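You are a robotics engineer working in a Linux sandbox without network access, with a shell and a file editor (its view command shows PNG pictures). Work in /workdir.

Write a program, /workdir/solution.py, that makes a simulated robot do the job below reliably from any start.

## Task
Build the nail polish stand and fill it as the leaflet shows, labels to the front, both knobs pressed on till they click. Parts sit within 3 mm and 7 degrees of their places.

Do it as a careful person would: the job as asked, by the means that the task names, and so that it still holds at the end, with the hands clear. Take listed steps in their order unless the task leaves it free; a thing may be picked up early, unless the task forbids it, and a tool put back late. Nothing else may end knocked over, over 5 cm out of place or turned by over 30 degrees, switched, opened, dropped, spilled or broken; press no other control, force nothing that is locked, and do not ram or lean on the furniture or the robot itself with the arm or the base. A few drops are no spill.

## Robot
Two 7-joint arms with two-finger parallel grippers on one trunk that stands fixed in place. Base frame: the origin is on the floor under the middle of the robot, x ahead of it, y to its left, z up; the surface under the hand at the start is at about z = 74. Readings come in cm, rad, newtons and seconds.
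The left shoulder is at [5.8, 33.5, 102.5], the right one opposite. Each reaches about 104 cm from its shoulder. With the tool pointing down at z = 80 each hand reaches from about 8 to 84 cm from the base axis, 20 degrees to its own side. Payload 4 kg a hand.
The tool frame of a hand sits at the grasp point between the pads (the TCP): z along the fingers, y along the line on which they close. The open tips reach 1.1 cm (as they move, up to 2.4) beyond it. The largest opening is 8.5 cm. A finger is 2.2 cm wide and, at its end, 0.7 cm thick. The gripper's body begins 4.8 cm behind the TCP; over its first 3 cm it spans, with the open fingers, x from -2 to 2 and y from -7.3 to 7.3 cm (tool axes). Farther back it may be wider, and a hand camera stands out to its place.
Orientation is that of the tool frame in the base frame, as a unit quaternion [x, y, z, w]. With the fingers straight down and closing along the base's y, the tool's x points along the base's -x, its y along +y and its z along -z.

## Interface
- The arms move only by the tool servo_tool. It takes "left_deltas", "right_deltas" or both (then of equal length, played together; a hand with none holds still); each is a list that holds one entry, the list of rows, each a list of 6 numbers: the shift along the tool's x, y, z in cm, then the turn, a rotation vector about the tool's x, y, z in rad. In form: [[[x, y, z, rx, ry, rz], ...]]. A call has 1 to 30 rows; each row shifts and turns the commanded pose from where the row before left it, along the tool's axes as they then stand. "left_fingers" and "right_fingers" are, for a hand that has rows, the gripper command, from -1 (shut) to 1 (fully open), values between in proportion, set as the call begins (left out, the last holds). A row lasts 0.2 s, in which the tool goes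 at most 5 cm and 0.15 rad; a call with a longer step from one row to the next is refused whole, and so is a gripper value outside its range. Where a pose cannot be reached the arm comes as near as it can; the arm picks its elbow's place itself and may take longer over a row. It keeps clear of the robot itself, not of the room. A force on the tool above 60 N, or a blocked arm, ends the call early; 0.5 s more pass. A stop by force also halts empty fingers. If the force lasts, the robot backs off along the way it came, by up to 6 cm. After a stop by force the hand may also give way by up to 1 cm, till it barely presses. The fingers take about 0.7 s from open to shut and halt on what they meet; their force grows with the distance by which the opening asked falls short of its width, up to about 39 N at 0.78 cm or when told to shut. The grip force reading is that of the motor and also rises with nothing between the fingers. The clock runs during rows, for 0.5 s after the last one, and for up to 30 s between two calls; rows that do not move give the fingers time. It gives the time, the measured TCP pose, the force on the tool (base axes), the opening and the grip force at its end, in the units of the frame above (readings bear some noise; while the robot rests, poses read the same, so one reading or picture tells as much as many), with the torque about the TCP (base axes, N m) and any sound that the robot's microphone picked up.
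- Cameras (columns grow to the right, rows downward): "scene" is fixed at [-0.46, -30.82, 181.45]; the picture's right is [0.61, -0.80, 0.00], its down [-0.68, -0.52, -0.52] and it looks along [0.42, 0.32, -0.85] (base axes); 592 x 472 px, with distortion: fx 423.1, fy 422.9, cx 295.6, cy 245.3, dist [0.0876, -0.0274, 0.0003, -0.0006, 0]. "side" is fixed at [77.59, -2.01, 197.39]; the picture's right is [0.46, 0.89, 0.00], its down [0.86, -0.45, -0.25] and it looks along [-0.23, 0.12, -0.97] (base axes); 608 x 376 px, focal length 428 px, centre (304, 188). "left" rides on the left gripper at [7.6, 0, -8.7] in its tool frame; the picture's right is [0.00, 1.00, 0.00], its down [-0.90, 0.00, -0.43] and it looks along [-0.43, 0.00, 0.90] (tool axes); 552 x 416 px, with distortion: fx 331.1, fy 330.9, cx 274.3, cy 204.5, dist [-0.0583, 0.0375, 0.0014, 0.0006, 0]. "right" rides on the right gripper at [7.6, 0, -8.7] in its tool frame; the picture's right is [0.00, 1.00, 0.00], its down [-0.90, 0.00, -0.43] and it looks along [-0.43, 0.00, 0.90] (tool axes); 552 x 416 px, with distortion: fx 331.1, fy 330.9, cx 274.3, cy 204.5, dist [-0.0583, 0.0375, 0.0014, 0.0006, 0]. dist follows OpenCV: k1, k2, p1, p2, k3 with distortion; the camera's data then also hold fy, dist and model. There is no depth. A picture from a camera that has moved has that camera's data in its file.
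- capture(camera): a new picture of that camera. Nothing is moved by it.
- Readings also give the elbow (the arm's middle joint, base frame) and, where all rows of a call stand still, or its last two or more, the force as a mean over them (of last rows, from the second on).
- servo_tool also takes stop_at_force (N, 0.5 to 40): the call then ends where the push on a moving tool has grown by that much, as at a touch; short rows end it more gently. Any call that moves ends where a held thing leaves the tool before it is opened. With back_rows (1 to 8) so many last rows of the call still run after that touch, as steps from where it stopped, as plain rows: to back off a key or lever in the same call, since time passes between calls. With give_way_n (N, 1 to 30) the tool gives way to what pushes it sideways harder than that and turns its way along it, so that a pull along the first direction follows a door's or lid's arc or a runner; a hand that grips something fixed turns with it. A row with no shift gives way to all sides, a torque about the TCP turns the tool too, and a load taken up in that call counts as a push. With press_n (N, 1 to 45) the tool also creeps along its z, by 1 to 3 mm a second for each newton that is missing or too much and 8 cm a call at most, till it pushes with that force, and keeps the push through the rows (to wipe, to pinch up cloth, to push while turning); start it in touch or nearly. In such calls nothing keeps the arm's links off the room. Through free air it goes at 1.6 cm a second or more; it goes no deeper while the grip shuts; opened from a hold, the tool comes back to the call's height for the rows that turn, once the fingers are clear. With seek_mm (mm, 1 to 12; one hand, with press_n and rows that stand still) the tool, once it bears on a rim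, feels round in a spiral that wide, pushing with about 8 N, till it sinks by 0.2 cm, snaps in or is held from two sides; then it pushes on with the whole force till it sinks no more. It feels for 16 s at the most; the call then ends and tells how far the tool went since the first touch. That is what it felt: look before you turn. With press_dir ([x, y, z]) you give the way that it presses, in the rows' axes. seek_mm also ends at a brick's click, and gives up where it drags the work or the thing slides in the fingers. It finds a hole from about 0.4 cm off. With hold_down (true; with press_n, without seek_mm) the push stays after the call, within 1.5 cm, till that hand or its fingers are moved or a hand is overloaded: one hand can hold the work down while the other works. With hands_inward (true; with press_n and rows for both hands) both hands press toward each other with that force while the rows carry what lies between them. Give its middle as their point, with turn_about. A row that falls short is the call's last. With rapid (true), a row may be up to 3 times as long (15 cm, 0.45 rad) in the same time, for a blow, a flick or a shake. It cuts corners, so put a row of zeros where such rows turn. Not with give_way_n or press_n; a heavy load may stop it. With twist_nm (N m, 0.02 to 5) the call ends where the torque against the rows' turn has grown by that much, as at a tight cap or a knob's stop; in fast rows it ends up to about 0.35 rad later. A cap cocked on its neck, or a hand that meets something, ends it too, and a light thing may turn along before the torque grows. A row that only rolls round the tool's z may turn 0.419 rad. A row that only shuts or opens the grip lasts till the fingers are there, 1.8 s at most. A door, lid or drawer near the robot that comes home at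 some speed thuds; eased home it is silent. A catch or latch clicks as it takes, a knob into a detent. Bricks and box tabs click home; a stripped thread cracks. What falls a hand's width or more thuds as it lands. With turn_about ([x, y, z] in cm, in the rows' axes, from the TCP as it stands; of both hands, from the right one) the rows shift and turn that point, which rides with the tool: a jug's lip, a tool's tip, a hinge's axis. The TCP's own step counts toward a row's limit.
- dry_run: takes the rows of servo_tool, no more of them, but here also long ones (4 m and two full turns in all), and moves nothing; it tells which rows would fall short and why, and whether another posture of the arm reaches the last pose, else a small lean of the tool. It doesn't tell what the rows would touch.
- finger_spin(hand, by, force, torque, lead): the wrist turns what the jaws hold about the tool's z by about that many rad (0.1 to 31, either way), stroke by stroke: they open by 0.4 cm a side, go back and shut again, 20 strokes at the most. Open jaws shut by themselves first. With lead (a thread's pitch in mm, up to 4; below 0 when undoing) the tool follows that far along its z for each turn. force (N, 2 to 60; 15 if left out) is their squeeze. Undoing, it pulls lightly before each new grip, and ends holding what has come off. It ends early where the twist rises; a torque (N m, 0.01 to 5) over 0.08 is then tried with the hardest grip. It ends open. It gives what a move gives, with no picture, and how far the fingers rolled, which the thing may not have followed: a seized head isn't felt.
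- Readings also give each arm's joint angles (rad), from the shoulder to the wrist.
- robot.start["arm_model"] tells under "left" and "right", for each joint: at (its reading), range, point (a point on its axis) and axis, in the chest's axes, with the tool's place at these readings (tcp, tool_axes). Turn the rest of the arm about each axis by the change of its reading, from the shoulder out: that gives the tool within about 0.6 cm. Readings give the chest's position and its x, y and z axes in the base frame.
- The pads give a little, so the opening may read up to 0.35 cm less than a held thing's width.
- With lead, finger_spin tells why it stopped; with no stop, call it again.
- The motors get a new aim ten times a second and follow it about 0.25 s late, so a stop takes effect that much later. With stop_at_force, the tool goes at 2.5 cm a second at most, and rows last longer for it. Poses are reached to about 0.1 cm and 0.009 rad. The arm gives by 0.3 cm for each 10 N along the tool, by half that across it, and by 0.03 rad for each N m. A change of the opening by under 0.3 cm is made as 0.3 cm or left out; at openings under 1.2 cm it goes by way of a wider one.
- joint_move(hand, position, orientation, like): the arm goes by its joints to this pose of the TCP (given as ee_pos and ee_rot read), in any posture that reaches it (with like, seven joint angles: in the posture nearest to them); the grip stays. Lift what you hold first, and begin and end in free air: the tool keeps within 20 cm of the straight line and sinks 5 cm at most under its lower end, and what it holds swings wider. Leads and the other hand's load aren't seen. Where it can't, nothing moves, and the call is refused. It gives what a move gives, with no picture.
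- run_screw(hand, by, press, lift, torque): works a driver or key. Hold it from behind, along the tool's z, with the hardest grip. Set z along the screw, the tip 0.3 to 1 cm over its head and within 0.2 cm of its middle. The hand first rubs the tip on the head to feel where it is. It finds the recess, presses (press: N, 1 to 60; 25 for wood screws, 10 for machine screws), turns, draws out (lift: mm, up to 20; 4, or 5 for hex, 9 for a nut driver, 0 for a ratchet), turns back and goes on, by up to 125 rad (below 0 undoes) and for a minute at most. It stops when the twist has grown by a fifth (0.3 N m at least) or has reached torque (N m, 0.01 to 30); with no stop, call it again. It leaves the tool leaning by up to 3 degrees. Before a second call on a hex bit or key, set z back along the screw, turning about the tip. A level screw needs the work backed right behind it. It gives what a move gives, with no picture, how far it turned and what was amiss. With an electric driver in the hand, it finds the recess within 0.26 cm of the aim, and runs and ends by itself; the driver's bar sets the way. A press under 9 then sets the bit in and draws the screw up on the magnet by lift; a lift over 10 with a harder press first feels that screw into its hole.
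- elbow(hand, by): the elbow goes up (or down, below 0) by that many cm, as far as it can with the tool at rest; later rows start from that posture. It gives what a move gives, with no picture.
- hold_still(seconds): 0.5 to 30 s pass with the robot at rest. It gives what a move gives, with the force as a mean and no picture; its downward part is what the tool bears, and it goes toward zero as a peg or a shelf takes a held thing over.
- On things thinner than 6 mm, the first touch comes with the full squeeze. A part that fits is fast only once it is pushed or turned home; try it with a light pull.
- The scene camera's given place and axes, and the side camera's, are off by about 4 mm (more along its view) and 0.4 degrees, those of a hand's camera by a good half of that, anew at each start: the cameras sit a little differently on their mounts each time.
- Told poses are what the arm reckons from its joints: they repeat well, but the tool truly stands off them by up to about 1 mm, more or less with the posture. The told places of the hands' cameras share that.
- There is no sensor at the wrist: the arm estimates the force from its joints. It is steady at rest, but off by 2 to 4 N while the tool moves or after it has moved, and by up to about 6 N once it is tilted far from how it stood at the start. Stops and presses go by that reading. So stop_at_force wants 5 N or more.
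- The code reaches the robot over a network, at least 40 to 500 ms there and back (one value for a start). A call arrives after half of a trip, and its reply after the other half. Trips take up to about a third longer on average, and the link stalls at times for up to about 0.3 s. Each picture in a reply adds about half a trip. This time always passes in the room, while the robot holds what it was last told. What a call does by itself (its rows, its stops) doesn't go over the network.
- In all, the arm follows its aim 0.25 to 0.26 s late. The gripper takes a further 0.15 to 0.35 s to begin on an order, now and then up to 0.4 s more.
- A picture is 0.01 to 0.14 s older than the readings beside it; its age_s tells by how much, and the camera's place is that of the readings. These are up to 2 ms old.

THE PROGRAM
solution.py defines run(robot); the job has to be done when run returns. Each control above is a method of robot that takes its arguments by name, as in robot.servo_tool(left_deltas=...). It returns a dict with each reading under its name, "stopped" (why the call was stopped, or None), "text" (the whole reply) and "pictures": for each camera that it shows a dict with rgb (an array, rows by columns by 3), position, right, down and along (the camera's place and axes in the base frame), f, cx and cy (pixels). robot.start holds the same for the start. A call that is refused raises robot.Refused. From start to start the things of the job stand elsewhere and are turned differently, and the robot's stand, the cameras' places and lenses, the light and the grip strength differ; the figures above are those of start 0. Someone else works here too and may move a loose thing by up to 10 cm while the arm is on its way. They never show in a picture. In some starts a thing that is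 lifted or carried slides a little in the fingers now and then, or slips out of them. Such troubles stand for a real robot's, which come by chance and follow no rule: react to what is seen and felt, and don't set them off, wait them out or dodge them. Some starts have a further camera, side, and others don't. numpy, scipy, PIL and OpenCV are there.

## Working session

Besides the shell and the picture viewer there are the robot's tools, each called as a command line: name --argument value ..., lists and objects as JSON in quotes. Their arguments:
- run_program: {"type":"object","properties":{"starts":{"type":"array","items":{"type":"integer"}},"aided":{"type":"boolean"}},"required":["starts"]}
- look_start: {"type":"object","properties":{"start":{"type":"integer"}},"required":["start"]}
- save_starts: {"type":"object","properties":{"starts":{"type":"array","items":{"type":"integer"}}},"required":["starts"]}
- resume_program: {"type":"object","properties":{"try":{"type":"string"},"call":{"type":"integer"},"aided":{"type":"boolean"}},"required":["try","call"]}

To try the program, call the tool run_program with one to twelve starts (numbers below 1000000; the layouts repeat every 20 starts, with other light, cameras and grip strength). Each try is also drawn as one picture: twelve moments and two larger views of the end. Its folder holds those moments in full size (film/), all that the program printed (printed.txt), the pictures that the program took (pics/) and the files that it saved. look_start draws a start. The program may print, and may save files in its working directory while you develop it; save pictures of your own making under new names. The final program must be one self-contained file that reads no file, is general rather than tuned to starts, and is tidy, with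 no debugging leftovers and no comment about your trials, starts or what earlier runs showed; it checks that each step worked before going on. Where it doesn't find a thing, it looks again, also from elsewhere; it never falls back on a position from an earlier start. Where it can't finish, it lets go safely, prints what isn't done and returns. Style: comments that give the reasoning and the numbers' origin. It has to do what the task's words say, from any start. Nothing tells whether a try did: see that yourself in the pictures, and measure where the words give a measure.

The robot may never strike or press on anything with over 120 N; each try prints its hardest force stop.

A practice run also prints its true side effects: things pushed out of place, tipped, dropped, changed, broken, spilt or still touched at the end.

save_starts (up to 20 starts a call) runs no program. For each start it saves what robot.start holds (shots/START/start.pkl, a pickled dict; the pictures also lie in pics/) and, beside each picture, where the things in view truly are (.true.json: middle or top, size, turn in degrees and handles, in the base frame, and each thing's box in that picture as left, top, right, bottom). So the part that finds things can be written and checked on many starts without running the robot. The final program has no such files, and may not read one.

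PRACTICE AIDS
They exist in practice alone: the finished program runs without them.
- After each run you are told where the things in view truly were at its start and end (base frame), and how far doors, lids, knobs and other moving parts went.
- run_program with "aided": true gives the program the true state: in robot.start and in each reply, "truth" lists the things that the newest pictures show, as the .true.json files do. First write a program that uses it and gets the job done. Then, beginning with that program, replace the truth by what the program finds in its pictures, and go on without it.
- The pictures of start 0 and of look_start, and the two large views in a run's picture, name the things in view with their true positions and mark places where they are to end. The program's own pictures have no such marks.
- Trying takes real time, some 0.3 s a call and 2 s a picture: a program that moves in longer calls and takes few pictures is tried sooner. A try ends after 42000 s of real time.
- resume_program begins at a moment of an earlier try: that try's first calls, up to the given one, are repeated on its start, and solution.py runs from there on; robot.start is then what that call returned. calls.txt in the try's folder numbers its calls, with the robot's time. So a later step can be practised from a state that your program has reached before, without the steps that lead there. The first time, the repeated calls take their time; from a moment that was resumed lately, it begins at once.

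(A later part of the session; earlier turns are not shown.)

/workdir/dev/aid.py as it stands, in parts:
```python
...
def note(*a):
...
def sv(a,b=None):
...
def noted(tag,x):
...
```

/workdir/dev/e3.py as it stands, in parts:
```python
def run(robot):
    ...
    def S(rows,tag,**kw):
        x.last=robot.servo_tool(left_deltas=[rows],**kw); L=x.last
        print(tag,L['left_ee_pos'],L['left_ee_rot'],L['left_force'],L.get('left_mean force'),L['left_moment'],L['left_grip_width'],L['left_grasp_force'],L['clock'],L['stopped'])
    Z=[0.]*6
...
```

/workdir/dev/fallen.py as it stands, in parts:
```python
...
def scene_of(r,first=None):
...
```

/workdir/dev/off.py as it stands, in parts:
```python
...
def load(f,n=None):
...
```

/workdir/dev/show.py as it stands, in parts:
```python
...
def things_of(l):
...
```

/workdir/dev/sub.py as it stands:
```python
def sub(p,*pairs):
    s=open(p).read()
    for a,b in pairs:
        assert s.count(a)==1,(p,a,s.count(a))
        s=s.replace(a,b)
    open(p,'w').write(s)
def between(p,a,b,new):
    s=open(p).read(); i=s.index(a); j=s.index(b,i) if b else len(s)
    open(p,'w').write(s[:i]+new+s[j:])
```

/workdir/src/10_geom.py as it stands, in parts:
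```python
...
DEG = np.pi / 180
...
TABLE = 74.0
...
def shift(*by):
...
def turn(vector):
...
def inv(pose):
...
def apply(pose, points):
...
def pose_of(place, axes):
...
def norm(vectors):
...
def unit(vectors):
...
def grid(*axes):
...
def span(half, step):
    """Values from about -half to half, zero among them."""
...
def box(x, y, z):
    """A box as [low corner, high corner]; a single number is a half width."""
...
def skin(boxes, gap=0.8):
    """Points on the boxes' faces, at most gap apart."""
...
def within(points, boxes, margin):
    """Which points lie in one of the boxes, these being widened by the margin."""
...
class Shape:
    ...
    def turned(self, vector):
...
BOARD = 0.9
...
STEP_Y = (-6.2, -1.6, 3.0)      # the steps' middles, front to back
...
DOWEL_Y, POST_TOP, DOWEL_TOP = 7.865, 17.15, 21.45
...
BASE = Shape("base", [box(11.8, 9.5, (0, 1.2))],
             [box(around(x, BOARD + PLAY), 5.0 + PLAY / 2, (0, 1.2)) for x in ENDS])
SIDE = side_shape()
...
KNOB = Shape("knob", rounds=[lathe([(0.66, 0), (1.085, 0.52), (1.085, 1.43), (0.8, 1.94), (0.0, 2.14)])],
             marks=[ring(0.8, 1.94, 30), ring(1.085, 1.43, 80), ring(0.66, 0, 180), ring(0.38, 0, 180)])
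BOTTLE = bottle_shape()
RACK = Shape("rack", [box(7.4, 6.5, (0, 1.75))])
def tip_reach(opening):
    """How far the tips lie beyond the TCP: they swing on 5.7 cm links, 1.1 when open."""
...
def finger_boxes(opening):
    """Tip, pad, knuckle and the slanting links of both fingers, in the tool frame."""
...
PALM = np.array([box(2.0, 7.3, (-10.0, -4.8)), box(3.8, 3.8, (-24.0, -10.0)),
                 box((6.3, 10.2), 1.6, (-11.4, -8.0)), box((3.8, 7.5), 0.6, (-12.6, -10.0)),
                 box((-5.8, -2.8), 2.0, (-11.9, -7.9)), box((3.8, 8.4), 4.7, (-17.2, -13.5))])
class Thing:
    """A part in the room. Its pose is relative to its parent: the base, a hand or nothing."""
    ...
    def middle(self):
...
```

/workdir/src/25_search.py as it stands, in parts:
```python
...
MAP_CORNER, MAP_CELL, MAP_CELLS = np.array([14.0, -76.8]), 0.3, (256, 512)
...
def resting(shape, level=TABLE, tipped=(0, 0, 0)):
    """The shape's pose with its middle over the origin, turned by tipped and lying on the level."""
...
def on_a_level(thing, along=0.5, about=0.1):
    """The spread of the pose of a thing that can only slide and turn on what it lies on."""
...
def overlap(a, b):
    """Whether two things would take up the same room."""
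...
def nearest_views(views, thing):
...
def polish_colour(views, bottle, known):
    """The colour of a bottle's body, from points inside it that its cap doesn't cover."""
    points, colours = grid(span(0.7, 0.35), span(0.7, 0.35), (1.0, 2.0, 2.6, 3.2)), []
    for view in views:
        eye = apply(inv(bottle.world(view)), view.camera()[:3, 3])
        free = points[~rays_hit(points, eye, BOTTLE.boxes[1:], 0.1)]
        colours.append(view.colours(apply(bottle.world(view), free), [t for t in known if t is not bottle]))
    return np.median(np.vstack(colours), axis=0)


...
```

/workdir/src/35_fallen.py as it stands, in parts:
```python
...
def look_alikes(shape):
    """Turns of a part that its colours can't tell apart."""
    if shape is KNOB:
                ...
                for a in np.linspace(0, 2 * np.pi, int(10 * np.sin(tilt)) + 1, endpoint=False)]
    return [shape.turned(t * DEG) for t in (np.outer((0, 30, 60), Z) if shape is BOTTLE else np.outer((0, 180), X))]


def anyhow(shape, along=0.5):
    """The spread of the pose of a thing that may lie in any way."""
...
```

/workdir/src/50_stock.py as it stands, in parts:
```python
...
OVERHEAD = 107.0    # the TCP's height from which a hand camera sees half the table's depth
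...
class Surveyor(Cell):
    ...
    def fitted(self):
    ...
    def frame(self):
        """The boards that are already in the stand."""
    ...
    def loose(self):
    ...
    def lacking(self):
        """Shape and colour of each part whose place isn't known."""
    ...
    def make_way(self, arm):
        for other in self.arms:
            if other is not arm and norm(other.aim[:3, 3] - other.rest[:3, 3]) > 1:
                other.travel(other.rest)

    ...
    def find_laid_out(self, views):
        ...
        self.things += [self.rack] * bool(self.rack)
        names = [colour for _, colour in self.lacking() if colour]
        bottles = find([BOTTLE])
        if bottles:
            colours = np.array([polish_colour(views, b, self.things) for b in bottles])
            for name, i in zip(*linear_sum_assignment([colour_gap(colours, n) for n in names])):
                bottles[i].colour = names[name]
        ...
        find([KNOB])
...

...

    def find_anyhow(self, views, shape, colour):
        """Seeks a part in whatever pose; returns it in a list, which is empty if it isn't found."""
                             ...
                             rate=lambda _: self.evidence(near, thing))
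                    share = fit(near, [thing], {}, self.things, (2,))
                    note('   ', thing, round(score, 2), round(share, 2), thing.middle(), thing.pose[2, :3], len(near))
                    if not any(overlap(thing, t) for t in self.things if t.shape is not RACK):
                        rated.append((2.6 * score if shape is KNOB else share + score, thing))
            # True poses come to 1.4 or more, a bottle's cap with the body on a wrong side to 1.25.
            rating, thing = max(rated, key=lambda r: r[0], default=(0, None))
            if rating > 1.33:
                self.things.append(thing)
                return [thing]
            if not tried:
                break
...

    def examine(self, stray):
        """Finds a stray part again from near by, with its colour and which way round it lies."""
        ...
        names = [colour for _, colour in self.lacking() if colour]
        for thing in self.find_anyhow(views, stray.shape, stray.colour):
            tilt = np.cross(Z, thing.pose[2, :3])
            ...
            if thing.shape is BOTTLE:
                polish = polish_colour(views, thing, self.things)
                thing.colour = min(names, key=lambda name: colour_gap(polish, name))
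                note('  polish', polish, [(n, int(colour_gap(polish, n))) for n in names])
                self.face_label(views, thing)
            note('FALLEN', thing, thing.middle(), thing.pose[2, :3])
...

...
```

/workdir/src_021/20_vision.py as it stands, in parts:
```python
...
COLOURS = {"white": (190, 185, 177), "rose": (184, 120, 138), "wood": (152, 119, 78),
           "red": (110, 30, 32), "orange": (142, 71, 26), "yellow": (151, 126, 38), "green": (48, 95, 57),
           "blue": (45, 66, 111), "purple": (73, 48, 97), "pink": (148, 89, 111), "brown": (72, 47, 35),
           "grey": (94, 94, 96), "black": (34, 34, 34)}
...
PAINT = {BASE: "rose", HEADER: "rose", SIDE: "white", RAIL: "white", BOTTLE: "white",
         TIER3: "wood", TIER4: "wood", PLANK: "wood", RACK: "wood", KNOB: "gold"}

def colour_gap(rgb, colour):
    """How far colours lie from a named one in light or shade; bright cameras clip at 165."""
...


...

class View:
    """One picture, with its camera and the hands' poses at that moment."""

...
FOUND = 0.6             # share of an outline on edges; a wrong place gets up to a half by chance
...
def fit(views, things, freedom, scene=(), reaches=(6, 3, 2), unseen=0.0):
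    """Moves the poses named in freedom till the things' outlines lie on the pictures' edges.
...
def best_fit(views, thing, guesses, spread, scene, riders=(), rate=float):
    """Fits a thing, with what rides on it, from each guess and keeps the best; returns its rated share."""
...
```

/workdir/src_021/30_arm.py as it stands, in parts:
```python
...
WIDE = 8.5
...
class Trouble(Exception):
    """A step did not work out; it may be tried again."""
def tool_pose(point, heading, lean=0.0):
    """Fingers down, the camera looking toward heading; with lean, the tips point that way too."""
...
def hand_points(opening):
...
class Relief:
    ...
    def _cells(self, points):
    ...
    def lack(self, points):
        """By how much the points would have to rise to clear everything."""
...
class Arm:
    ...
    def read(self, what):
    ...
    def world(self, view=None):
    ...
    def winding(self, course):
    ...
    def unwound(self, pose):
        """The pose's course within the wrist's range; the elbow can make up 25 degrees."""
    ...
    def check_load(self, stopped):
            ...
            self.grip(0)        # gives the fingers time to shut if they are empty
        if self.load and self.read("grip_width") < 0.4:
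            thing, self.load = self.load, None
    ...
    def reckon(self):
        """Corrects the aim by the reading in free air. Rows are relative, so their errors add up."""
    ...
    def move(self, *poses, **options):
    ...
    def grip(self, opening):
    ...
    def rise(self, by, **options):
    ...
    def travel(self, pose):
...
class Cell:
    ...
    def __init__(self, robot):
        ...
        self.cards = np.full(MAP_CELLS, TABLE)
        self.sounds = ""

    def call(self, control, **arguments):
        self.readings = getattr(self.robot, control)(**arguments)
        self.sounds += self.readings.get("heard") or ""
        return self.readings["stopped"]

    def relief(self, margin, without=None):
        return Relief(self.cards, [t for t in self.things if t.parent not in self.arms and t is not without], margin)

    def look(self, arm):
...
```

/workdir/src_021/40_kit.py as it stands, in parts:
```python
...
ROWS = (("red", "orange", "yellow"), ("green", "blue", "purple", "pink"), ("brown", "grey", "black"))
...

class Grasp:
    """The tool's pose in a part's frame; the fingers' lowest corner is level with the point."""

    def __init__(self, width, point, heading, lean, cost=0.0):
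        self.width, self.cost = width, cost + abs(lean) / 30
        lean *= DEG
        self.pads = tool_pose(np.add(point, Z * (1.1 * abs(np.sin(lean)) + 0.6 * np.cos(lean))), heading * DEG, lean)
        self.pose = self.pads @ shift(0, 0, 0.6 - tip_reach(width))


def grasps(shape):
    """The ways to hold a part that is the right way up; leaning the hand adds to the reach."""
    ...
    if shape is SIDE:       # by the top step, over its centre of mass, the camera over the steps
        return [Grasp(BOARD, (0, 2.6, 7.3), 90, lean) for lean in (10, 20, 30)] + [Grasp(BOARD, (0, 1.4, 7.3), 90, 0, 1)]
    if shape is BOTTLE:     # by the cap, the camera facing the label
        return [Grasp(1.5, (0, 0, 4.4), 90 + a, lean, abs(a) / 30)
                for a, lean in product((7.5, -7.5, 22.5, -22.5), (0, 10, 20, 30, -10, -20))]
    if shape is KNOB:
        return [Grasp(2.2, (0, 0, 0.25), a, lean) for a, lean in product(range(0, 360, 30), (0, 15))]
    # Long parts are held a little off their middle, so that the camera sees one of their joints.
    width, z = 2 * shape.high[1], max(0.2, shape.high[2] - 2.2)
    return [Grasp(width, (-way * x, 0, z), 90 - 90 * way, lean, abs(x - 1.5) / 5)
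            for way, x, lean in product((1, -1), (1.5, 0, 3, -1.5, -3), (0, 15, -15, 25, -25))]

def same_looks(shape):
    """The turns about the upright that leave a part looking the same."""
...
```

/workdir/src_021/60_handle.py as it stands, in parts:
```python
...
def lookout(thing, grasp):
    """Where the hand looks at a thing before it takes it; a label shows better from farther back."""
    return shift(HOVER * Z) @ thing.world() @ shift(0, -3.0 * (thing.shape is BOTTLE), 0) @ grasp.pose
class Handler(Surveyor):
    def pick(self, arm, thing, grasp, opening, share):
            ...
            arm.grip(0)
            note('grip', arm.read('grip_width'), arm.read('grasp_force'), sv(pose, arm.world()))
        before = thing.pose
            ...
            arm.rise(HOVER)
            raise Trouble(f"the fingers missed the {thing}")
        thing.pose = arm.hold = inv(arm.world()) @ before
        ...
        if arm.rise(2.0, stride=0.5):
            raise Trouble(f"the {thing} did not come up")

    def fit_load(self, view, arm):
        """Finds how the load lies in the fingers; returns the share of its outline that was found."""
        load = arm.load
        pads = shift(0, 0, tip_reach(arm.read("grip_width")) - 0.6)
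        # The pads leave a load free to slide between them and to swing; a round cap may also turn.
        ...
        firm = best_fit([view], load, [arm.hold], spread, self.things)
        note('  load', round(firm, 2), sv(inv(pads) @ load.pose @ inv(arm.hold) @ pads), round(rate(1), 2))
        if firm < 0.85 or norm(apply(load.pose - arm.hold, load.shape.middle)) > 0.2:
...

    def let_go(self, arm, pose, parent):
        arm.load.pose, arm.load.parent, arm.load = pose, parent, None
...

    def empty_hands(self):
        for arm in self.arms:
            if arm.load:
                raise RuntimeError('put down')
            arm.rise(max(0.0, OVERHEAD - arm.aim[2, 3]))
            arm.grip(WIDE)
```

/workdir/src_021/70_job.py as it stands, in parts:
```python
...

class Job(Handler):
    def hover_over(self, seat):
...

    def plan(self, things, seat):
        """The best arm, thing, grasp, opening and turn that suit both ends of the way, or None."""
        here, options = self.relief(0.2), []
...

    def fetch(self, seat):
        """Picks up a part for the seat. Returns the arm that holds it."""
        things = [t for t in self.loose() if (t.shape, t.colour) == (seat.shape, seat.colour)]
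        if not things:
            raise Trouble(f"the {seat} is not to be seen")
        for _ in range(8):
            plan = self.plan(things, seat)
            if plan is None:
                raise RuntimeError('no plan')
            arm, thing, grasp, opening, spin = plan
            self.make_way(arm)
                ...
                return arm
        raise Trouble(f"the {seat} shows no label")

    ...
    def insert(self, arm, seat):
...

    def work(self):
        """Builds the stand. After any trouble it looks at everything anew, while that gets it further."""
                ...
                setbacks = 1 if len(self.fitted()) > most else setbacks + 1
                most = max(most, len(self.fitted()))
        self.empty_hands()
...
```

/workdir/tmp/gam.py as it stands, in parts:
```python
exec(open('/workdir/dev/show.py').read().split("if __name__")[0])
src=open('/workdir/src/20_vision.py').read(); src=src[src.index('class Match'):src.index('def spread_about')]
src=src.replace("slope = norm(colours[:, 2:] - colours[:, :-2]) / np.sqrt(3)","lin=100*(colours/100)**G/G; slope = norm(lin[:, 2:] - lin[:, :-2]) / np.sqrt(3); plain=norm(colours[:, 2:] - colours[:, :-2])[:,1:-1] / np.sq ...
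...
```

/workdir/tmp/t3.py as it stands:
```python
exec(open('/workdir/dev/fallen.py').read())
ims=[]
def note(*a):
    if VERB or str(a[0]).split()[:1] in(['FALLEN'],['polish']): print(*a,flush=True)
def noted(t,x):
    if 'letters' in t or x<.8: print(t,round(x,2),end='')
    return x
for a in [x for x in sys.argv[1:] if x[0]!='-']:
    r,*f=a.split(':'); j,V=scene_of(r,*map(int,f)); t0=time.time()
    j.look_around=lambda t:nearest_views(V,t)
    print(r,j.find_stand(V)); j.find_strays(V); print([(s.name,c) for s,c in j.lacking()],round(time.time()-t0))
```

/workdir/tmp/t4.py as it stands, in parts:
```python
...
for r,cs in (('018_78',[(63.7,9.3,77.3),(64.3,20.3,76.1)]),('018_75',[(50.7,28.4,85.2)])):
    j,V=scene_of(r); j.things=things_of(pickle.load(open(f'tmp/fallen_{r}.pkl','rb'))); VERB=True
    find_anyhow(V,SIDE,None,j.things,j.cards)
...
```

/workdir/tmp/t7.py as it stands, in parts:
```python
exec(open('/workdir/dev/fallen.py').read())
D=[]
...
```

```bash
cd /workdir && (python3 tmp/t7.py > tmp/o1.txt 2>&1 &); sleep 5; cat > tmp/ed.py <<'E'
import sys; sys.path.insert(0,'/workdir/dev')
from sub import *
sub('src/40_kit.py',('''class Grasp:
    """The tool's pose in a part's frame; the fingers' lowest corner is level with the point."""

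    def __init__(self, width, point, heading, lean, cost=0.0):
        self.width, self.cost = width, cost + abs(lean) / 30
        lean *= DEG
        self.pads = tool_pose(np.add(point, Z * (1.1 * abs(np.sin(lean)) + 0.6 * np.cos(lean))), heading * DEG, lean)
        self.pose = self.pads @ shift(0, 0, 0.6 - tip_reach(width))
''','''Grasp = collections.namedtuple("Grasp", "width pose cost")      # pose: the tool's, in the part's frame


def pads(width):
    """Where the pads bear on a thing of that width, in the tool frame."""
    return shift(0, 0, tip_reach(width) - 0.6)


def from_above(width, point, heading, lean, cost=0.0):
    """A grasp in which the fingers' lowest corner is level with the point."""
    corner = 1.1 * abs(np.sin(lean * DEG)) + 0.6 * np.cos(lean * DEG)
    return Grasp(width, tool_pose(point + corner * Z, heading * DEG, lean * DEG) @ inv(pads(width)), cost + abs(lean) / 30)
'''),
("[Grasp(BOARD, (0, 2.6, 7.3), 90, lean) for lean in (10, 20, 30)] + [Grasp(BOARD, (0, 1.4, 7.3), 90, 0, 1)]",
 "[from_above(BOARD, (0, y, 7.3), 90, lean, 2.6 - y) for y, lean in ((2.6, 10), (2.6, 20), (2.6, 30), (1.4, 0))]"),
("[Grasp(1.5","[from_above(1.5"),("[Grasp(2.2","[from_above(2.2"),("[Grasp(width, (-way","[from_above(width, (-way"),
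('''def same_looks(''','''def pinches(shape):
    """Where a part can be pinched however it lies: (point, the fingers' line, width, cost)."""
    if shape is BOTTLE:
        return ([((0, 0, z), line, 2.6, abs(z - 2.2)) for z in (1.4, 2.2, 2.8) for line in (X, Y)]
                + [((0, 0, z), apply(turn(a * DEG * Z), X), 1.45, z - 3) for z in (5.4, 6.4) for a in range(0, 180, 15)]
                + [(BOTTLE.middle, Z, BOTTLE.high[2], 4)])
    if shape is KNOB:
        return [((0, 0, 1.0), line, 2.2, cost) for line, cost in ((X, 0), (Y, 1), (Z, 3))]
    if shape is SIDE:       # the farther from its centre of mass, the more it sags
        return [((0, y, z), line, width, np.hypot(y - 2.6, z - 6) / 3) for y, z, line, width in
                ((7.1, 12.2, Y, 3.6), (DOWEL_Y, 15, Y, 2.07), (STEP_Y[0], 3.05, Z, 3.9),
                 (2.6, 7.9, X, BOARD), (7.2, 6, X, BOARD), (2.6, 1.7, X, BOARD))]
    return [(shape.middle + x * X, line, (shape.high - shape.low) @ line, abs(x) / 3)
            for x in span(7.5, 1.5) for line in (Y, Z)]


def hand_meets(boxes, tool, opening, margin):
    """Whether the hand touches one of the boxes; its pose is given in their frame."""
    return within(apply(tool, hand_points(opening)), boxes, margin).any()


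def rests_on(shape, tool, width, up):
    """Whether a part can be set on the table with that side up by a hand that holds it so."""
    return (abs(tool[:3, 1] @ up) < 0.15 and tool[:3, 2] @ up < -np.cos(62 * DEG)
            and (apply(tool, hand_points(width)) @ up).min() > (shape.skin @ up).min() + 0.05)


def same_looks('''))
E
cat > tmp/60.py <<'E'


# ---------------------------------------------------------------- picking up and putting down

HOVER = 7.0         # above a grasp, the camera sees the whole part between the open fingers
TOUCH = 8.0         # N; the force reading wanders by up to 4 N in free air


def lookout(thing, grasp):
    """Where the hand looks at a thing before it takes it; a label shows better from farther back."""
    return shift(HOVER * Z) @ thing.world() @ shift(0, -3.0 * (thing.shape is BOTTLE), 0) @ grasp.pose


def way_out(tool):
    """The steepest way up on which a thing between the open fingers stays clear of both."""
    return unit(Z - tool[2, 1] * tool[:3, 1])


class Handler(Surveyor):
    def plan(self, things, seat):
        """The best arm, thing, grasp, opening and turn that suit both ends of the way, or None."""
        here, options = self.relief(0.2), []
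        for arm, thing, grasp, spin in itertools.product(self.arms, things, grasps(seat.shape), same_looks(seat.shape)):
            start, end = thing.world() @ grasp.pose, self.base.world() @ seat.pose @ spin @ grasp.pose
            strain = max(map(arm.strain, (start, lookout(thing, grasp), end, shift((seat.depth + 4) * Z) @ end)))
            if strain < 1:
                turning = abs(arm.unwound(start)[3] - arm.unwound(end)[3])
                cost = grasp.cost + 10 * max(0, strain - 0.92) + turning / 10 + norm((start - end)[:3, 3]) / 100
                options.append((cost + norm((start - arm.aim)[:3, 3]) / 200, arm, thing, grasp, spin))
        for arm, thing, grasp, spin in self.ranked(options):
            end = self.base.world() @ seat.pose @ spin @ grasp.pose
            if here.lack(apply(end, hand_points(grasp.width + 1.0))) < 0:
                for opening in grasp.width + np.array([1.8, 1.2, 0.7]):
                    if here.lack(apply(thing.world() @ grasp.pose, hand_points(opening))) < 0:
                        return arm, thing, grasp, opening, spin
        return None

    def seize(self, arm, thing, grasp, opening, share):
        """Closes in on a thing of whose outline the hand has just seen that share; returns whether it holds it."""
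        pose = thing.world() @ grasp.pose
        arm.reckon()
        if arm.move(pose, stride=0.5, stop_at_force=TOUCH):
            if norm((arm.world() - pose)[:3, 3]) > 0.3:
                return False
            arm.rise(0.2)
        arm.grip(0)
        note('grip', arm.read('grip_width'), arm.read('grasp_force'), sv(pose, arm.world()))
        before = thing.pose
        now = noted('closed', fit([self.look(arm)], [thing], {thing: [0.15, 0.15, 0.05, 0.02, 0.02, 0.1]}, self.things))
        thing.pose = before
        if abs(arm.read("grip_width") - grasp.width) > 0.4 or now < share - 0.25:
            arm.grip(opening)
            return False
        thing.pose = arm.hold = inv(arm.world()) @ thing.world()
        thing.parent, arm.load = arm, thing
        return True

    def pick(self, arm, thing, grasp, opening, share):
        pose = thing.world() @ grasp.pose
        above = shift(HOVER * way_out(pose)) @ pose
        arm.grip(opening)
        arm.move(above)
        if not self.seize(arm, thing, grasp, opening, share):
            arm.move(above)
            raise Trouble(f"the fingers missed the {thing}")
        if arm.rise(2.0, stride=0.5):
            raise Trouble(f"the {thing} did not come up")

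@FIT_LOAD@
    def let_go(self, arm, pose, parent):
        arm.load.pose, arm.load.parent, arm.load = pose, parent, None
        arm.grip(arm.read("grip_width") + 1.0)
        arm.rise(HOVER, stride=1.5)
        arm.grip(WIDE)

    def open_spots(self, arm, lying):
        """Poses for the arm's load, lying as given, on the bare table; those with most room first."""
        thing, options = arm.load, []
        relief = self.relief(1.0)
        room = ndimage.distance_transform_edt(relief.heights <= TABLE, MAP_CELL / 3)
        for x, y, yaw in grid(np.arange(30, 64, 4), span(52, 4), np.arange(0, 360, 30) * DEG):
            pose = shift(x, y, 0) @ turn(yaw * Z) @ lying
            points, tool = apply(pose, thing.shape.skin[::3]), pose @ inv(thing.pose)
            clear = room[tuple(relief.cells(points).T)].min()
            if clear > 0 and self.laid_out.find_simplex(points[:, :2]).min() >= 0:
                strain = max(arm.strain(tool), arm.strain(shift(HOVER * Z) @ tool))
                if strain < 1:
                    cost = 20 * max(0, strain - 0.9) - min(clear, 8) / 2 + norm((tool - arm.aim)[:3, 3]) / 25
                    options.append((cost + abs(arm.unwound(tool)[3] - arm.heading) / 4, pose, tool))
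        hand = hand_points(arm.read("grip_width") + 1.0)
        return (pose for pose, tool in self.ranked(options) if relief.lack(apply(tool, hand)) < 0.3)

    def resting_place(self, arm):
        """Where to put the load: as near upright as the hold allows, and best where it can be fetched from."""
        thing, tool = arm.load, inv(arm.load.pose)
        ups = sorted((Z, X, -X, Y, -Y, -Z), key=lambda up: tool[:3, 2] @ up - 2 * up[2])
        up = max(ups, key=lambda up: rests_on(thing.shape, tool, arm.read("grip_width"), up))
        lying = resting(thing.shape, TABLE, np.pi * X if up[2] < 0 else np.cross(up, Z) * np.pi / 2)
        spots = list(itertools.islice(self.open_spots(arm, lying), 150))
        if not spots:
            raise Trouble(f"there is no room for the {thing}")
        seat = next(s for s in self.seats if (s.thing, s.shape, s.colour) == (None, thing.shape, thing.colour))
        return next((p for p in spots if up[2] > 0 and self.plan([Thing(thing.shape, p)], seat)), spots[0])

    def put_down(self, arm):
        pose = self.resting_place(arm)
        note('DOWN', arm.load, apply(pose, arm.load.shape.middle), pose[2, :3])
        arm.travel(shift(3.5 * Z) @ pose @ inv(arm.load.pose))
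        arm.rise(-3.7, stride=0.2, stop_at_force=TOUCH)
        self.let_go(arm, pose, None)


# ---------------------------------------------------------------- setting fallen parts right

MEETING = (45, 0, 107)      # where the hands pass a part between them, well above the stand


class Tidier(Handler):
    def holds(self, thing):
        """The ways to pick a thing up as it lies: (arm, grasp, opening); the best for standing it up first."""
        relief, pose, options = self.relief(0.2, without=thing), thing.world(), []
        for (point, line, width, cost), way, lean in itertools.product(pinches(thing.shape), (1, -1), span(50, 10)):
            across = way * pose[:3, :3] @ line
            down = unit(across[2] * across - Z)
            tool = pose_of(apply(pose, point), np.c_[np.cross(across, down), across, down]) @ turn(lean * DEG * Y)
            if abs(across[2]) > 0.7 or tool[2, 2] > -0.55:
                continue
            for opening in np.minimum(width + np.array([1.8, 1.0]), WIDE):
                hand = apply(tool @ inv(pads(width)), np.vstack([hand_points(width), hand_points(opening)]))
                lift = max(0, relief.lack(hand) + 0.15)
                raised = shift(lift * way_out(tool)) @ tool @ inv(pads(width))
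                grasp = Grasp(width, inv(pose) @ raised, cost + 2 * lift + abs(lean) / 50 + (width + 1.8 - opening))
                # The tips have to get past the middle of a round body; a bottle's flat faces are higher.
                if lift < (1.1 if width == 2.6 else 0.45) and not hand_meets(thing.shape.boxes, grasp.pose, width + 0.9, 0.1):
                    slant = 2 * grasp.pose[2, 2] + 5 * (not rests_on(thing.shape, grasp.pose, width, Z))
                    for arm in self.arms:
                        strain = max(arm.strain(raised), arm.strain(shift(HOVER * Z) @ raised))
                        if strain < 1:
                            options.append((grasp.cost + slant + 20 * max(0, strain - 0.9), arm, grasp, opening))
        return self.ranked(options)

    def meeting(self, giver, shape, held):
        """How a board in the giver's grasp can be offered for a grasp from above: (its pose, that grasp) or None."""
        taker, options = self.other(giver), []
        hand = np.concatenate([PALM, finger_boxes(held.width), finger_boxes(min(held.width + 1.5, WIDE))])
        for grasp in grasps(shape):
            apart = held.pose[:3, 2] - grasp.pose[:3, 2]
            if norm(apart) < 1.2 or any(hand_meets(hand, inv(held.pose) @ grasp.pose @ shift(-back * Z), grasp.width + 2.5, 0.4)
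                                        for back in (0, 3, 6)):
                continue
            facing = pose_of((0, 0, 0), Rotation.align_vectors([-giver.sign * Y], [unit(apart)])[0].as_matrix())
            for angle in np.arange(0, 360, 15) * DEG:
                pose = shift(MEETING) @ turn(angle * Y) @ facing @ shift(-(held.pose + grasp.pose)[:3, 3] / 2)
                tools = (giver, pose @ held.pose), (taker, pose @ grasp.pose)
                if all(a.strain(t) < 0.97 and t[2, 2] < 0.2 and 0 < a.winding(a.unwound(t)) < 320 * DEG for a, t in tools):
                    options.append((grasp.cost + sum(t[2, 2] + abs(t[0, 2]) for _, t in tools), pose, grasp))
        return next(iter(self.ranked(options)), None)

    def hand_over(self, giver, pose, grasp):
        taker, thing, opening = self.other(giver), giver.load, grasp.width + 2.5
        note('HAND', thing, giver.name, (pose @ inv(thing.pose))[:3, 2], (pose @ grasp.pose)[:3, 2])
        giver.travel(pose @ inv(thing.pose))
        ready = pose @ grasp.pose @ shift(-10 * Z)
        taker.travel(shift(15 * taker.sign * Y) @ ready)
        taker.travel(ready)
        view, pivot = self.look(taker), pads(giver.read("grip_width"))
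        guesses = [pivot @ turn(sag * Y) @ inv(pivot) @ giver.hold for sag in span(0.6, 0.05)]
        share = best_fit([view, self.look(giver)], thing, guesses, anyhow(thing.shape, 0.3), [])
        note('  offered', round(share, 2), sv(inv(pivot) @ thing.pose @ inv(giver.hold) @ pivot))
        held = Grasp(giver.read("grip_width"), inv(thing.pose), 0)
        taker.grip(opening)
        if (share < FOUND or taker.move(thing.world() @ grasp.pose @ shift(-HOVER * Z))
                or not self.seize(taker, thing, grasp, opening, fit([view], [thing], {}, [], (2,)))):
            self.withdraw(taker)
            raise Trouble(f"the {thing} could not be handed over")
        giver.load = None
        giver.grip(held.width + 1.5)
        self.withdraw(giver)

    def withdraw(self, arm):
        back = arm.aim @ shift(-10 * Z)
        arm.move(back, shift(15 * arm.sign * Y) @ back, stride=2.0)
        arm.grip(WIDE)
        arm.travel(arm.rest)

    def relay(self, thing):
        """Brings a thing to an open spot and as near upright as one go can; returns False if no hold suits."""
        if thing.shape is KNOB:     # it is round, so its x axis may be taken to be the level one
            thing.pose = thing.pose @ turn(np.arctan2(-thing.pose[2, 0], thing.pose[2, 1]) * Z)
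        holds = self.holds(thing)
        if not holds:
            return False
        (arm, grasp, opening), meeting = holds[0], None
        if thing.shape not in (BOTTLE, KNOB) and not rests_on(thing.shape, grasp.pose, grasp.width, Z):
            passes = ((hold, self.meeting(hold[0], thing.shape, hold[1])) for hold in holds[:80])
            (arm, grasp, opening), meeting = next((p for p in passes if p[1]), (holds[0], None))
        pose = thing.world() @ grasp.pose
        note('RELAY', thing, arm.name, grasp.width, opening, grasp.pose[:3, 3], pose[:3, 2])
        self.make_way(arm)
        arm.travel(shift(HOVER * way_out(pose)) @ pose)
        share = noted('  there', fit([self.look(arm)], [thing], {thing: on_a_level(thing, 0.2, 0.03)}, self.things))
        if share < 0.5:
            raise Trouble(f"the {thing} is not where it was")
        self.pick(arm, thing, grasp, opening, share)
        if meeting:
            self.hand_over(arm, *meeting)
        self.put_down(thing.parent)
        self.examine(thing)
        return True

    def free(self, thing):
        """Relays the thing, or if it is hemmed in, the nearest neighbour that can be moved."""
        near = sorted(self.loose(), key=lambda t: norm(t.points()[::5, None] - thing.points()[::5]).min())
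        if not any(self.relay(t) for t in near[:4]):
            raise Trouble(f"the hands find no hold on the {thing}")

    def untidy(self):
        """The loose parts that aren't upright or that lie on the stand."""
        over_base = box(*BASE.high[:2], (0, 50))[None]
        return [t for t in self.loose()
                if t.pose[2, 2] < 0.9995 or within(apply(inv(self.base.pose), t.points()), over_base, -0.3).any()]

    def tidy(self):
        for _ in range(3 * len(self.untidy()) + 3):
            if not self.untidy():
                return
            self.free(max(self.untidy(), key=lambda t: t.middle()[2]))
        raise Trouble("a part does not stay upright")
E
cat >> tmp/ed.py <<'E'
s=open('src/60_handle.py').read(); fl=s[s.index('    def fit_load'):s.index('    def let_go')].rstrip()+'\n'
fl=fl.replace('pads = shift(0, 0, tip_reach(arm.read("grip_width")) - 0.6)','pivot = pads(arm.read("grip_width"))').replace('inv(pads)','inv(pivot)').replace('@ pads','@ pivot')
open('src/60_handle.py','w').write(open('tmp/60.py').read().replace('@FIT_LOAD@',fl))
p='src/70_job.py'
between(p,'    def plan','    def fetch','')
sub(p,('class Job(Handler)','class Job(Tidier)'),('''        things = [t for t in self.loose() if (t.shape, t.colour) == (seat.shape, seat.colour)]
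        if not things:
            raise Trouble(f"the {seat} is not to be seen")
        for _ in range(8):
            plan = self.plan(things, seat)
            if plan is None:
                raise RuntimeError('no plan')
''','''        for _ in range(10):
            self.tidy()
            things = [t for t in self.loose() if (t.shape, t.colour) == (seat.shape, seat.colour)]
            if not things:
                raise Trouble(f"the {seat} is not to be seen")
            plan = self.plan(things, seat)
            if plan is None:
                self.free(things[0])
                continue
'''),('shows no label','can\'t be taken the right way round'),
('''    def work(self):''','''    def empty_hands(self):
        for arm in sorted(self.arms, key=lambda a: a.load is not None):
            if arm.load:
                self.make_way(arm)
                self.put_down(arm)
            arm.rise(max(0.0, OVERHEAD - arm.aim[2, 3]))
            arm.grip(WIDE)

    def work(self):'''),("                most = max(","                self.whim = 0.3 * (setbacks - 1)\n                most = max("))
p='src/30_arm.py'
s=open(p).read().replace('_cells(','cells('); open(p,'w').write(s)
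sub(p,('''        self.sounds = ""
''','''        self.sounds = ""
        self.whim, self.rng = 0.0, np.random.default_rng(0)

    def other(self, arm):
        return self.right if arm is self.left else self.left

    def ranked(self, options):
        """Options (cost, ...) without their cost, the cheapest first. The whim keeps a retry from failing the same way."""
        return [o[1:] for o in sorted(options, key=lambda o: o[0] + self.whim * self.rng.normal())]
'''))
sub('src/50_stock.py',('''        for other in self.arms:
            if other is not arm and norm(''','''        for other in self.arms:
            if other is not arm and  norm('''),("and  norm","and norm"))
E
python3 tmp/ed.py; cat src/*.py > tmp/s.py; python3 -m pyflakes tmp/s.py 2>&1 | grep -v "'note\|'sv'" ; python3 -c "import scipy; print(scipy.__version__)"; sleep 420; cat tmp/o1.txt
```

```text
python3.13: No module named pyflakes
1.16.1
runs/011_start0 21 runs/012_start21 21 runs/012_start22 21 runs/012_start23 21 runs/012_start26 21 runs/013_start29 21 runs/013_start30 21 runs/013_start32 21 runs/013_start34 21 runs/013_start36 21 runs/013_start37 21 runs/013_start39 21 runs/014_start0 21 runs/014_start41 21 runs/014_start42 21 runs/014_start46 21 runs/014_start54 21 runs/014_start57 21 runs/016_start24 21 runs/016_start25 21 runs/016_start27 21 runs/018_start56 21 runs/018_start68 21 runs/018_start75 21 runs/018_start78 21 
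```

```bash
cd /workdir && sleep 100; tail -c 300 tmp/o1.txt; cat > tmp/t8.py <<'E'
exec(open('/workdir/dev/off.py').read())
D=pickle.load(open('tmp/polish.pkl','rb')); N=[c for r in ROWS for c in r]
for q in (25,40):
    def pc(c): m=c.min(1); return np.median(c[m<=np.percentile(m,q)],axis=0)
    P=[(d,c,pc(x)) for d,c,x in D]; print('q',q)
    for n in N:
        S=np.array([p for d,c,p in P if c==n and d[0]!='F']); print(n,COLOURS[n],S.mean(0).round().astype(int),S.std(0).round().astype(int),[p.round().astype(int).tolist() for d,c,p in P if c==n and d[0]=='F'])
    def gap(p,n):
        r=np.log((p+5)/(np.array(COLOURS[n])+5.)); return norm(r-.75*r.mean())
    M=[]
    for d,c,p in P:
        g={n:gap(p,n) for n in N}; o=min((n for n in N if n!=c),key=g.get); M.append((round(g[o]-g[c],2),d[-9:],c,o))
    print(sorted(M)[:5])
E
python3 tmp/t8.py | sed 's/np.float64//g'
```

```text
runs/016_start24 21 runs/016_start25 21 runs/016_start27 21 runs/018_start56 21 runs/018_start68 21 runs/018_start75 21 runs/018_start78 21 blue 0.95 purple 0.92 pink 0.97 red 0.96 orange 0.92 yellow 0.94 grey 0.96 black 0.91 grey 0.51 black 0.94 blue 0.87 pink 0.96 red 0.91 orange 0.93 purple 0.95 q 25
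red (110, 30, 32) [ 82  21  21] [ 10   3   3] [[148, 29, 31], [104, 23, 24]]
orange (142, 71, 26) [ 124   59   20] [ 12   6   2] [[182, 92, 24], [188, 92, 22]]
yellow (151, 126, 38) [ 105   82   21] [ 17  14   4] [[173, 146, 58]]
green (48, 95, 57) [ 34  67  36] [ 3  7  4] []
blue (45, 66, 111) [ 28  44  78] [  3   5  11] [[33, 58, 109], [27, 45, 85]]
purple (73, 48, 97) [ 56  35  68] [ 5  4  8] [[86, 49, 112], [91, 52, 119]]
pink (148, 89, 111) [ 96  54  62] [ 8  5  6] [[181, 111, 132], [146, 83, 101]]
brown (72, 47, 35) [ 53  34  23] [ 5  3  1] []
grey (94, 94, 96) [ 66  64  62] [ 7  6  6] [[112, 110, 110], [89, 90, 91]]
black (34, 34, 34) [ 22  21  20] [ 2  2  2] [[25, 24, 24], [25, 22, 22]]
[((-0.07), '6_start25', 'grey', 'black'), ((-0.06), '4_start41', 'grey', 'black'), ((-0.05), '3_start37', 'grey', 'black'), ((-0.05), '4_start41', 'pink', 'brown'), ((-0.04), '4_start57', 'grey', 'black')]
q 40
red (110, 30, 32) [ 85  22  23] [ 8  3  2] [[148, 30, 31], [132, 36, 37]]
orange (142, 71, 26) [ 125   60   21] [ 10   5   2] [[181, 92, 27], [189, 92, 22]]
yellow (151, 126, 38) [ 109   86   24] [ 16  14   4] [[184, 156, 69]]
green (48, 95, 57) [ 35  70  38] [ 3  6  3] []
blue (45, 66, 111) [ 29  45  80] [  2   5  11] [[35, 59, 111], [34, 59, 99]]
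purple (73, 48, 97) [ 59  37  72] [ 5  3  7] [[87, 50, 113], [93, 54, 122]]
pink (148, 89, 111) [ 102   58   66] [ 8  5  7] [[183, 113, 134], [157, 91, 108]]
brown (72, 47, 35) [ 55  35  25] [ 4  2  1] []
grey (94, 94, 96) [ 70  68  66] [ 6  6  7] [[113, 112, 112], [91, 92, 93]]
black (34, 34, 34) [ 24  22  21] [ 2  2  2] [[34, 32, 32], [26, 23, 23]]
[((-0.01), '6_start25', 'grey', 'black'), ((-0.0), '3_start30', 'pink', 'brown'), ((0.0), '3_start37', 'grey', 'black'), ((-0.0), '4_start41', 'grey', 'black'), ((0.0), '4_start41', 'pink', 'brown')]
```

```bash
cd /workdir && cat > tmp/t8.py <<'E'
exec(open('/workdir/dev/off.py').read())
D=pickle.load(open('tmp/polish.pkl','rb')); N=[c for r in ROWS for c in r]
for q,k,w in ((25,1.25,.75),(25,1.25,.7),(30,1.3,.7),(30,1.2,.7)):
    def pc(c): m=c.min(1); return k*np.median(c[m<=np.percentile(m,q)],axis=0)
    P=[(d,c,pc(x)) for d,c,x in D]
    def gap(p,n):
        r=np.log((p+5)/(np.array(COLOURS[n])+5.)); return norm(r-w*r.mean())
    M=[];G=[]
    for d,c,p in P:
        g={n:gap(p,n) for n in N}; o=min((n for n in N if n!=c),key=g.get); M.append((round(g[o]-g[c],2),d[-4:],c,o)); G.append((round(g[c],2),c))
    print(sorted(M)[:5],sorted(G)[-4:])
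E
python3 tmp/t8.py | sed 's/np.float64//g'
```

```text
[((0.03), 'rt30', 'yellow', 'orange'), ((0.06), 'rt41', 'pink', 'brown'), ((0.07), 'rt25', 'pink', 'brown'), ((0.08), 'rt30', 'pink', 'brown'), ((0.09), 'rt24', 'yellow', 'orange')] [((0.3), 'red'), ((0.32), 'orange'), ((0.35), 'yellow'), ((0.38), 'orange')]
[((0.0), 'rt30', 'yellow', 'orange'), ((0.06), 'rt25', 'pink', 'brown'), ((0.06), 'rt41', 'pink', 'brown'), ((0.07), 'rt24', 'yellow', 'orange'), ((0.07), 'rt30', 'pink', 'brown')] [((0.31), 'red'), ((0.33), 'orange'), ((0.38), 'yellow'), ((0.39), 'orange')]
[((0.04), 'rt30', 'yellow', 'orange'), ((0.08), 'rt24', 'yellow', 'orange'), ((0.1), 'rt25', 'yellow', 'orange'), ((0.1), 'rt75', 'yellow', 'orange'), ((0.11), '8_56', 'orange', 'yellow')] [((0.33), 'orange'), ((0.33), 'red'), ((0.35), 'yellow'), ((0.4), 'orange')]
[((0.02), 'rt30', 'yellow', 'orange'), ((0.06), 'rt24', 'yellow', 'orange'), ((0.06), 'rt41', 'pink', 'brown'), ((0.07), 'rt25', 'pink', 'brown'), ((0.07), 'rt25', 'yellow', 'orange')] [((0.3), 'red'), ((0.32), 'yellow'), ((0.33), 'yellow'), ((0.37), 'orange')]
```

```bash
cd /workdir && cat > tmp/ed.py <<'E'
import sys; sys.path.insert(0,'/workdir/dev')
from sub import *
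p='src/20_vision.py'
sub(p,("(142, 71, 26)","(155, 75, 24)"),("(151, 126, 38)","(143, 116, 33)"),("(148, 89, 111)","(141, 84, 98)"),("(94, 94, 96)","(91, 91, 91)"))
between(p,'def colour_gap','class View','''def polish_gap(rgb, colour):
    """How far colours lie from that of a polish; a face may be twice as bright in light as in shade."""
    ratios = np.log((rgb + 5) / np.add(COLOURS[colour], 5))
    return norm(ratios - 0.72 * ratios.mean(-1, keepdims=True))


def has_colour(rgb, colour):
    if colour == "gold":    # it gleams, so only its hue counts: 0.42 to 0.55, against 0.27 for wood
        return (rgb[..., 1] - rgb[..., 2] > 0.38 * rgb[..., 0]) & (rgb[..., 0] > np.maximum(rgb[..., 1], 50) - 5)
    if colour not in PAINT.values():
        return polish_gap(rgb, colour) < 0.35
    # Bright cameras clip at 165.
    shades = np.minimum(np.outer((0.76, 0.87, 0.98, 1.09, 1.2), COLOURS[colour]), 165)
    return norm(np.minimum(rgb, 165)[..., None, :] - shades.astype(np.float32)).min(-1) < 18


''')
sub('src/25_search.py',("(1.0, 2.0, 2.6, 3.2)","(0.6, 1.0, 2.0, 2.6, 3.2)"),("    return np.median(np.vstack(colours), axis=0)\n",
'''    # The darkest third is free of label and gloss, and a quarter darker than the polish as a whole.
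    colours = np.vstack([*colours, COLOURS["white"]])
    return 1.3 * np.median(colours[np.argsort(colours.min(1))[:len(colours) // 3 + 1]], axis=0)
'''))
p='src/50_stock.py'
sub(p,("[colour_gap(colours, n) for","[polish_gap(colours, n) for"),("[polish_colour(views, b, self.things)","[polish_colour(nearest_views(views, b), b, self.things)"),
('''                    if not any(overlap(thing, t) for t in self.things if t.shape is not RACK):
                        rated.append((2.6 * score if shape is KNOB else share + score, thing))
            # True poses come to 1.4 or more, a bottle's cap with the body on a wrong side to 1.25.
            rating, thing = max(rated, key=lambda r: r[0], default=(0, None))
            if rating > 1.33:
                self.things.append(thing)
                return [thing]
''','''                    # From afar a knob's outline is too small to tell; its colour is its own.
                    if (score > 0.5 if shape is KNOB else share > 0.7) and self.plausible(near, thing):
                        rated.append((share + score / 2, thing))
            if rated:
                self.things.append(max(rated, key=lambda r: r[0])[1])
                return self.things[-1:]
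'''),
('''    def find_anyhow(''','''    def plausible(self, views, thing):
        if thing.shape is BOTTLE:
            polish = polish_colour(views, thing, self.things)
            if polish_gap(polish, thing.colour) > min(polish_gap(polish, name) for name in sum(ROWS, ())) + 0.05:
                return False
        return (thing.middle()[2] > TABLE and len(views) > 1
                and not any(overlap(thing, t) for t in self.things if t.shape is not RACK))

    def find_anyhow('''),
('''        names = [colour for _, colour in self.lacking() if colour]
        for thing in self.find_anyhow''','''        for thing in self.find_anyhow'''),
('''                polish = polish_colour(views, thing, self.things)
                thing.colour = min(names, key=lambda name: colour_gap(polish, name))
                note('  polish', polish, [(n, int(colour_gap(polish, n))) for n in names])
''',''))
sub('src/35_fallen.py',('''    return [shape.turned(t * DEG) for t in (np.outer((0, 30, 60), Z) if shape is BOTTLE else np.outer((0, 180), X))]
''','''    if shape is BOTTLE:     # a body as grey as the table may be at either end of the cap
        return [flip @ turn(a * DEG * Z) for flip in (np.eye(4), shift(11.7 * Z) @ turn(np.pi * X)) for a in (0, 30, 60)]
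    return [np.eye(4), shape.turned(np.pi * X)]
'''))
sub('tmp/t3.py',("'letters' in t or x<.8","'still' in t and x<.8"))
E
python3 tmp/ed.py; (python3 tmp/t3.py 018_56 016_25:113 > tmp/o1.txt 2>&1 &) ; timeout 570 python3 tmp/t3.py 018_68; cat tmp/o1.txt
```

```text
018_68 True
FALLEN header [ 49.628  41.840  74.660] [ 0.001  1.000  0.010]
FALLEN grey bottle [ 37.281 -23.235  74.051] [ 0.209 -0.816  0.539]
FALLEN black bottle [ 49.179 -11.893  75.509] [-0.100 -0.965 -0.241]
FALLEN blue bottle [40.123 -8.842 75.427] [-1.000  0.021 -0.010]
FALLEN purple bottle [ 39.443 -13.830  75.317] [-1.000  0.012  0.013]
FALLEN pink bottle [43.017 -8.299 77.191] [ 0.826  0.007  0.564]
FALLEN red bottle [ 31.319 -10.693  75.296] [-0.995 -0.093  0.041]
FALLEN orange bottle [ 41.307 -20.268  75.301] [-1.000 -0.007 -0.004]
FALLEN yellow bottle [30.106 -2.664 77.867] [ 0.000  0.000  1.000]
FALLEN knob [ 38.531  15.868  74.935] [-0.126 -0.287 -0.950]
FALLEN knob [ 51.630  25.554  76.849] [-0.624  0.575 -0.529]
[] 376
018_56 True
  still 0.24FALLEN header [ 50.923  21.861  74.776] [ 0.000  1.000 -0.003]
FALLEN grey bottle [42.273 -2.944 74.976] [ 0.941 -0.012  0.337]
FALLEN black bottle [ 29.199  10.223  75.307] [ 0.991  0.130  0.011]
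FALLEN blue bottle [ 57.080   8.361  85.613] [ 0.000  0.000  1.000]
FALLEN purple bottle [ 48.042  14.305  80.112] [-0.245  0.969 -0.014]
FALLEN red bottle [ 40.180 -13.356  75.324] [-0.019 -1.000 -0.001]
FALLEN orange bottle [ 50.052 -35.447  75.361] [ 0.004 -1.000  0.000]
FALLEN yellow bottle [ 40.905   6.441  75.573] [-0.968 -0.011 -0.253]
FALLEN knob [ 42.630   9.353  75.097] [-0.970 -0.238 -0.052]
FALLEN pink bottle [33.702 -9.827 75.298] [-0.030  1.000  0.004]
```

```bash
cd /workdir && python3 - <<'E'
import sys; sys.path.insert(0,'/workdir/dev')
from sub import *
sub('/workdir/src/50_stock.py',("share = fit(near, [thing], {}, self.things, (2,))","share = fit(near, [thing], {thing: anyhow(shape)}, self.things)"))
E
cat > tmp/t9.py <<'E'
exec(open('/workdir/dev/fallen.py').read())
for r in sys.argv[1:]:
    j,V=scene_of(r); T=things_of(pickle.load(open(f'tmp/fallen_{r}.pkl','rb')))
    j.things=[j.base,j.rack,*j.fitted()]+[t for t in T if t.parent is None and t.shape not in(BASE,RACK)]
    for t in j.untidy():
        t0=time.time(); H=j.holds(t); t1=time.time(); o=f'{r} {t} {t.middle().round()} holds {len(H)} {t1-t0:.1f}s'
        if H:
            arm,g,op=H[0]; m=None; o+=f' {arm.name} w{g.width} z{g.pose[2,2]:.2f} lean{(t.pose@g.pose)[2,2]:.2f}'
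            if t.shape not in(BOTTLE,KNOB) and not rests_on(t.shape,g.pose,g.width,Z):
                for i,h in enumerate(H[:80]):
                    m=j.meeting(h[0],t.shape,h[1])
                    if m: o+=f' MEET {i} {h[1].pose[:3,3]} {m[1].pose[:3,3]} {(m[0]@h[1].pose)[:3,2]} {(m[0]@m[1].pose)[:3,2]}'; arm,g=j.other(h[0]),m[1]; break
                o+=f' {time.time()-t1:.1f}s'
            p=t.pose; arm.load=t; t.parent=arm; t.pose=inv(g.pose); j.readings[arm.name+'_grip_width']=g.width; t1=time.time()
            try: q=j.resting_place(arm); o+=f' -> {q[:2,3].round()} up {q[2,:3].round()}'
            except Trouble as e: o+=str(e)
            o+=f' {time.time()-t1:.1f}s'; t.pose=p; t.parent=None; arm.load=None
        print(o.replace('.000','').replace('  ',' '),flush=True)
E
python3 tmp/t9.py 018_56 018_75 018_78; tail -n 5 tmp/o1.txt
```

```text
018_56 header [ 51 22 75] holds 16 0.3s left w3.4 z-0.00 lean-1.00 MEET 0 [ 7.499 1.703 1.700] [ 1.500 -0 3.615] [ 0 -0.707 -0.707] [ 0 0.707 -0.707] 0.6s -> [ 46 -24] up [ 0 0 1] 1.0s
018_56 blue bottle [ 57  8 86] holds 1334 1.3s left w2.6 z-1.00 lean-1.00 -> [ 38 48] up [ 0 0 1] 0.5s
018_56 purple bottle [ 48 14 80] holds 500 0.5s right w2.6 z-0.50 lean-0.87 -> [ 38 -28] up [ 0 0 1] 5.1s
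018_56 pink bottle [ 34 -10 75] holds 546 0.5s left w2.6 z-0.50 lean-0.87 -> [ 38 48] up [ 0 0 1] 0.4s
018_56 red bottle [ 40 -13 75] holds 622 0.5s left w2.6 z-0.50 lean-0.87 -> [ 38 48] up [ 0 0 1] 0.5s
018_56 orange bottle [ 50 -35 75] holds 404 0.7s right w2.6 z-0.64 lean-0.77 -> [ 38 -28] up [ 0 0 1] 0.6s
018_56 yellow bottle [ 41  6 76] holds 260 0.4s right w2.6 z-0.58 lean-0.64 -> [ 38 -28] up [ 0 0 1] 0.6s
018_56 black bottle [42 -3 75] holds 96 0.6s left w2.6 z0.16 lean-0.98 -> [ 47 50] up [ 0 1 0] 0.6s
018_75 side [ 48  9 78] holds 44 0.2s right w2.07 z-0.55 lean-0.85 -> [ 50 -32] up [ 0 0 1] 6.3s
018_75 three-well tier [ 40  4 77] holds 732 0.8s left w4.4 z-1.00 lean-0.98 -> [ 34 12] up [ 0 0 1] 4.8s
018_75 three-well tier [ 50  1 78] holds 318 0.6s left w4.4 z-1.00 lean-0.98there is no room for the three-well tier 5.0s
018_75 four-well tier [ 53 -15 77] holds 376 1.0s right w4.4 z-0.97 lean-1.00 0.3s -> [ 50 -24] up [ 0 0 1] 6.2s
018_78 back rail [ 49  4 76] holds 88 0.3s left w5.0 z0.00 lean-1.00 MEET 0 [-0.006 1.815 2.500] [-3.769 0 5.457] [-0.061 -0.707 -0.705] [-0.061 0.707 -0.705] 0.2s -> [ 62 -24] up [ 0 0 1] 4.7s
018_78 four-well tier [ 56 -15 75] holds 418 0.8s right w4.4 z-1.00 lean-1.00 -> [ 58 -24] up [ 0 0 1] 6.1s
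018_78 knob [ 51 -16 75] holds 36 0.1s right w2.2 z0.00 lean-0.99there is no room for the knob 0.8s
018_78 knob [65 -2 75] holds 13 0.1s left w2.2 z0.53 lean-0.93 -> [ 39 45] up [ 1 0 0] 0.9s
FALLEN pink bottle [33.702 -9.827 75.298] [-0.030  1.000  0.004]
[('knob', None)] 359
016_25 True
  still 0.77  still 0.67FALLEN knob [ 31.102  10.928  74.881] [-0.095  0.850  0.519]
[('bottle', 'black')] 64
```

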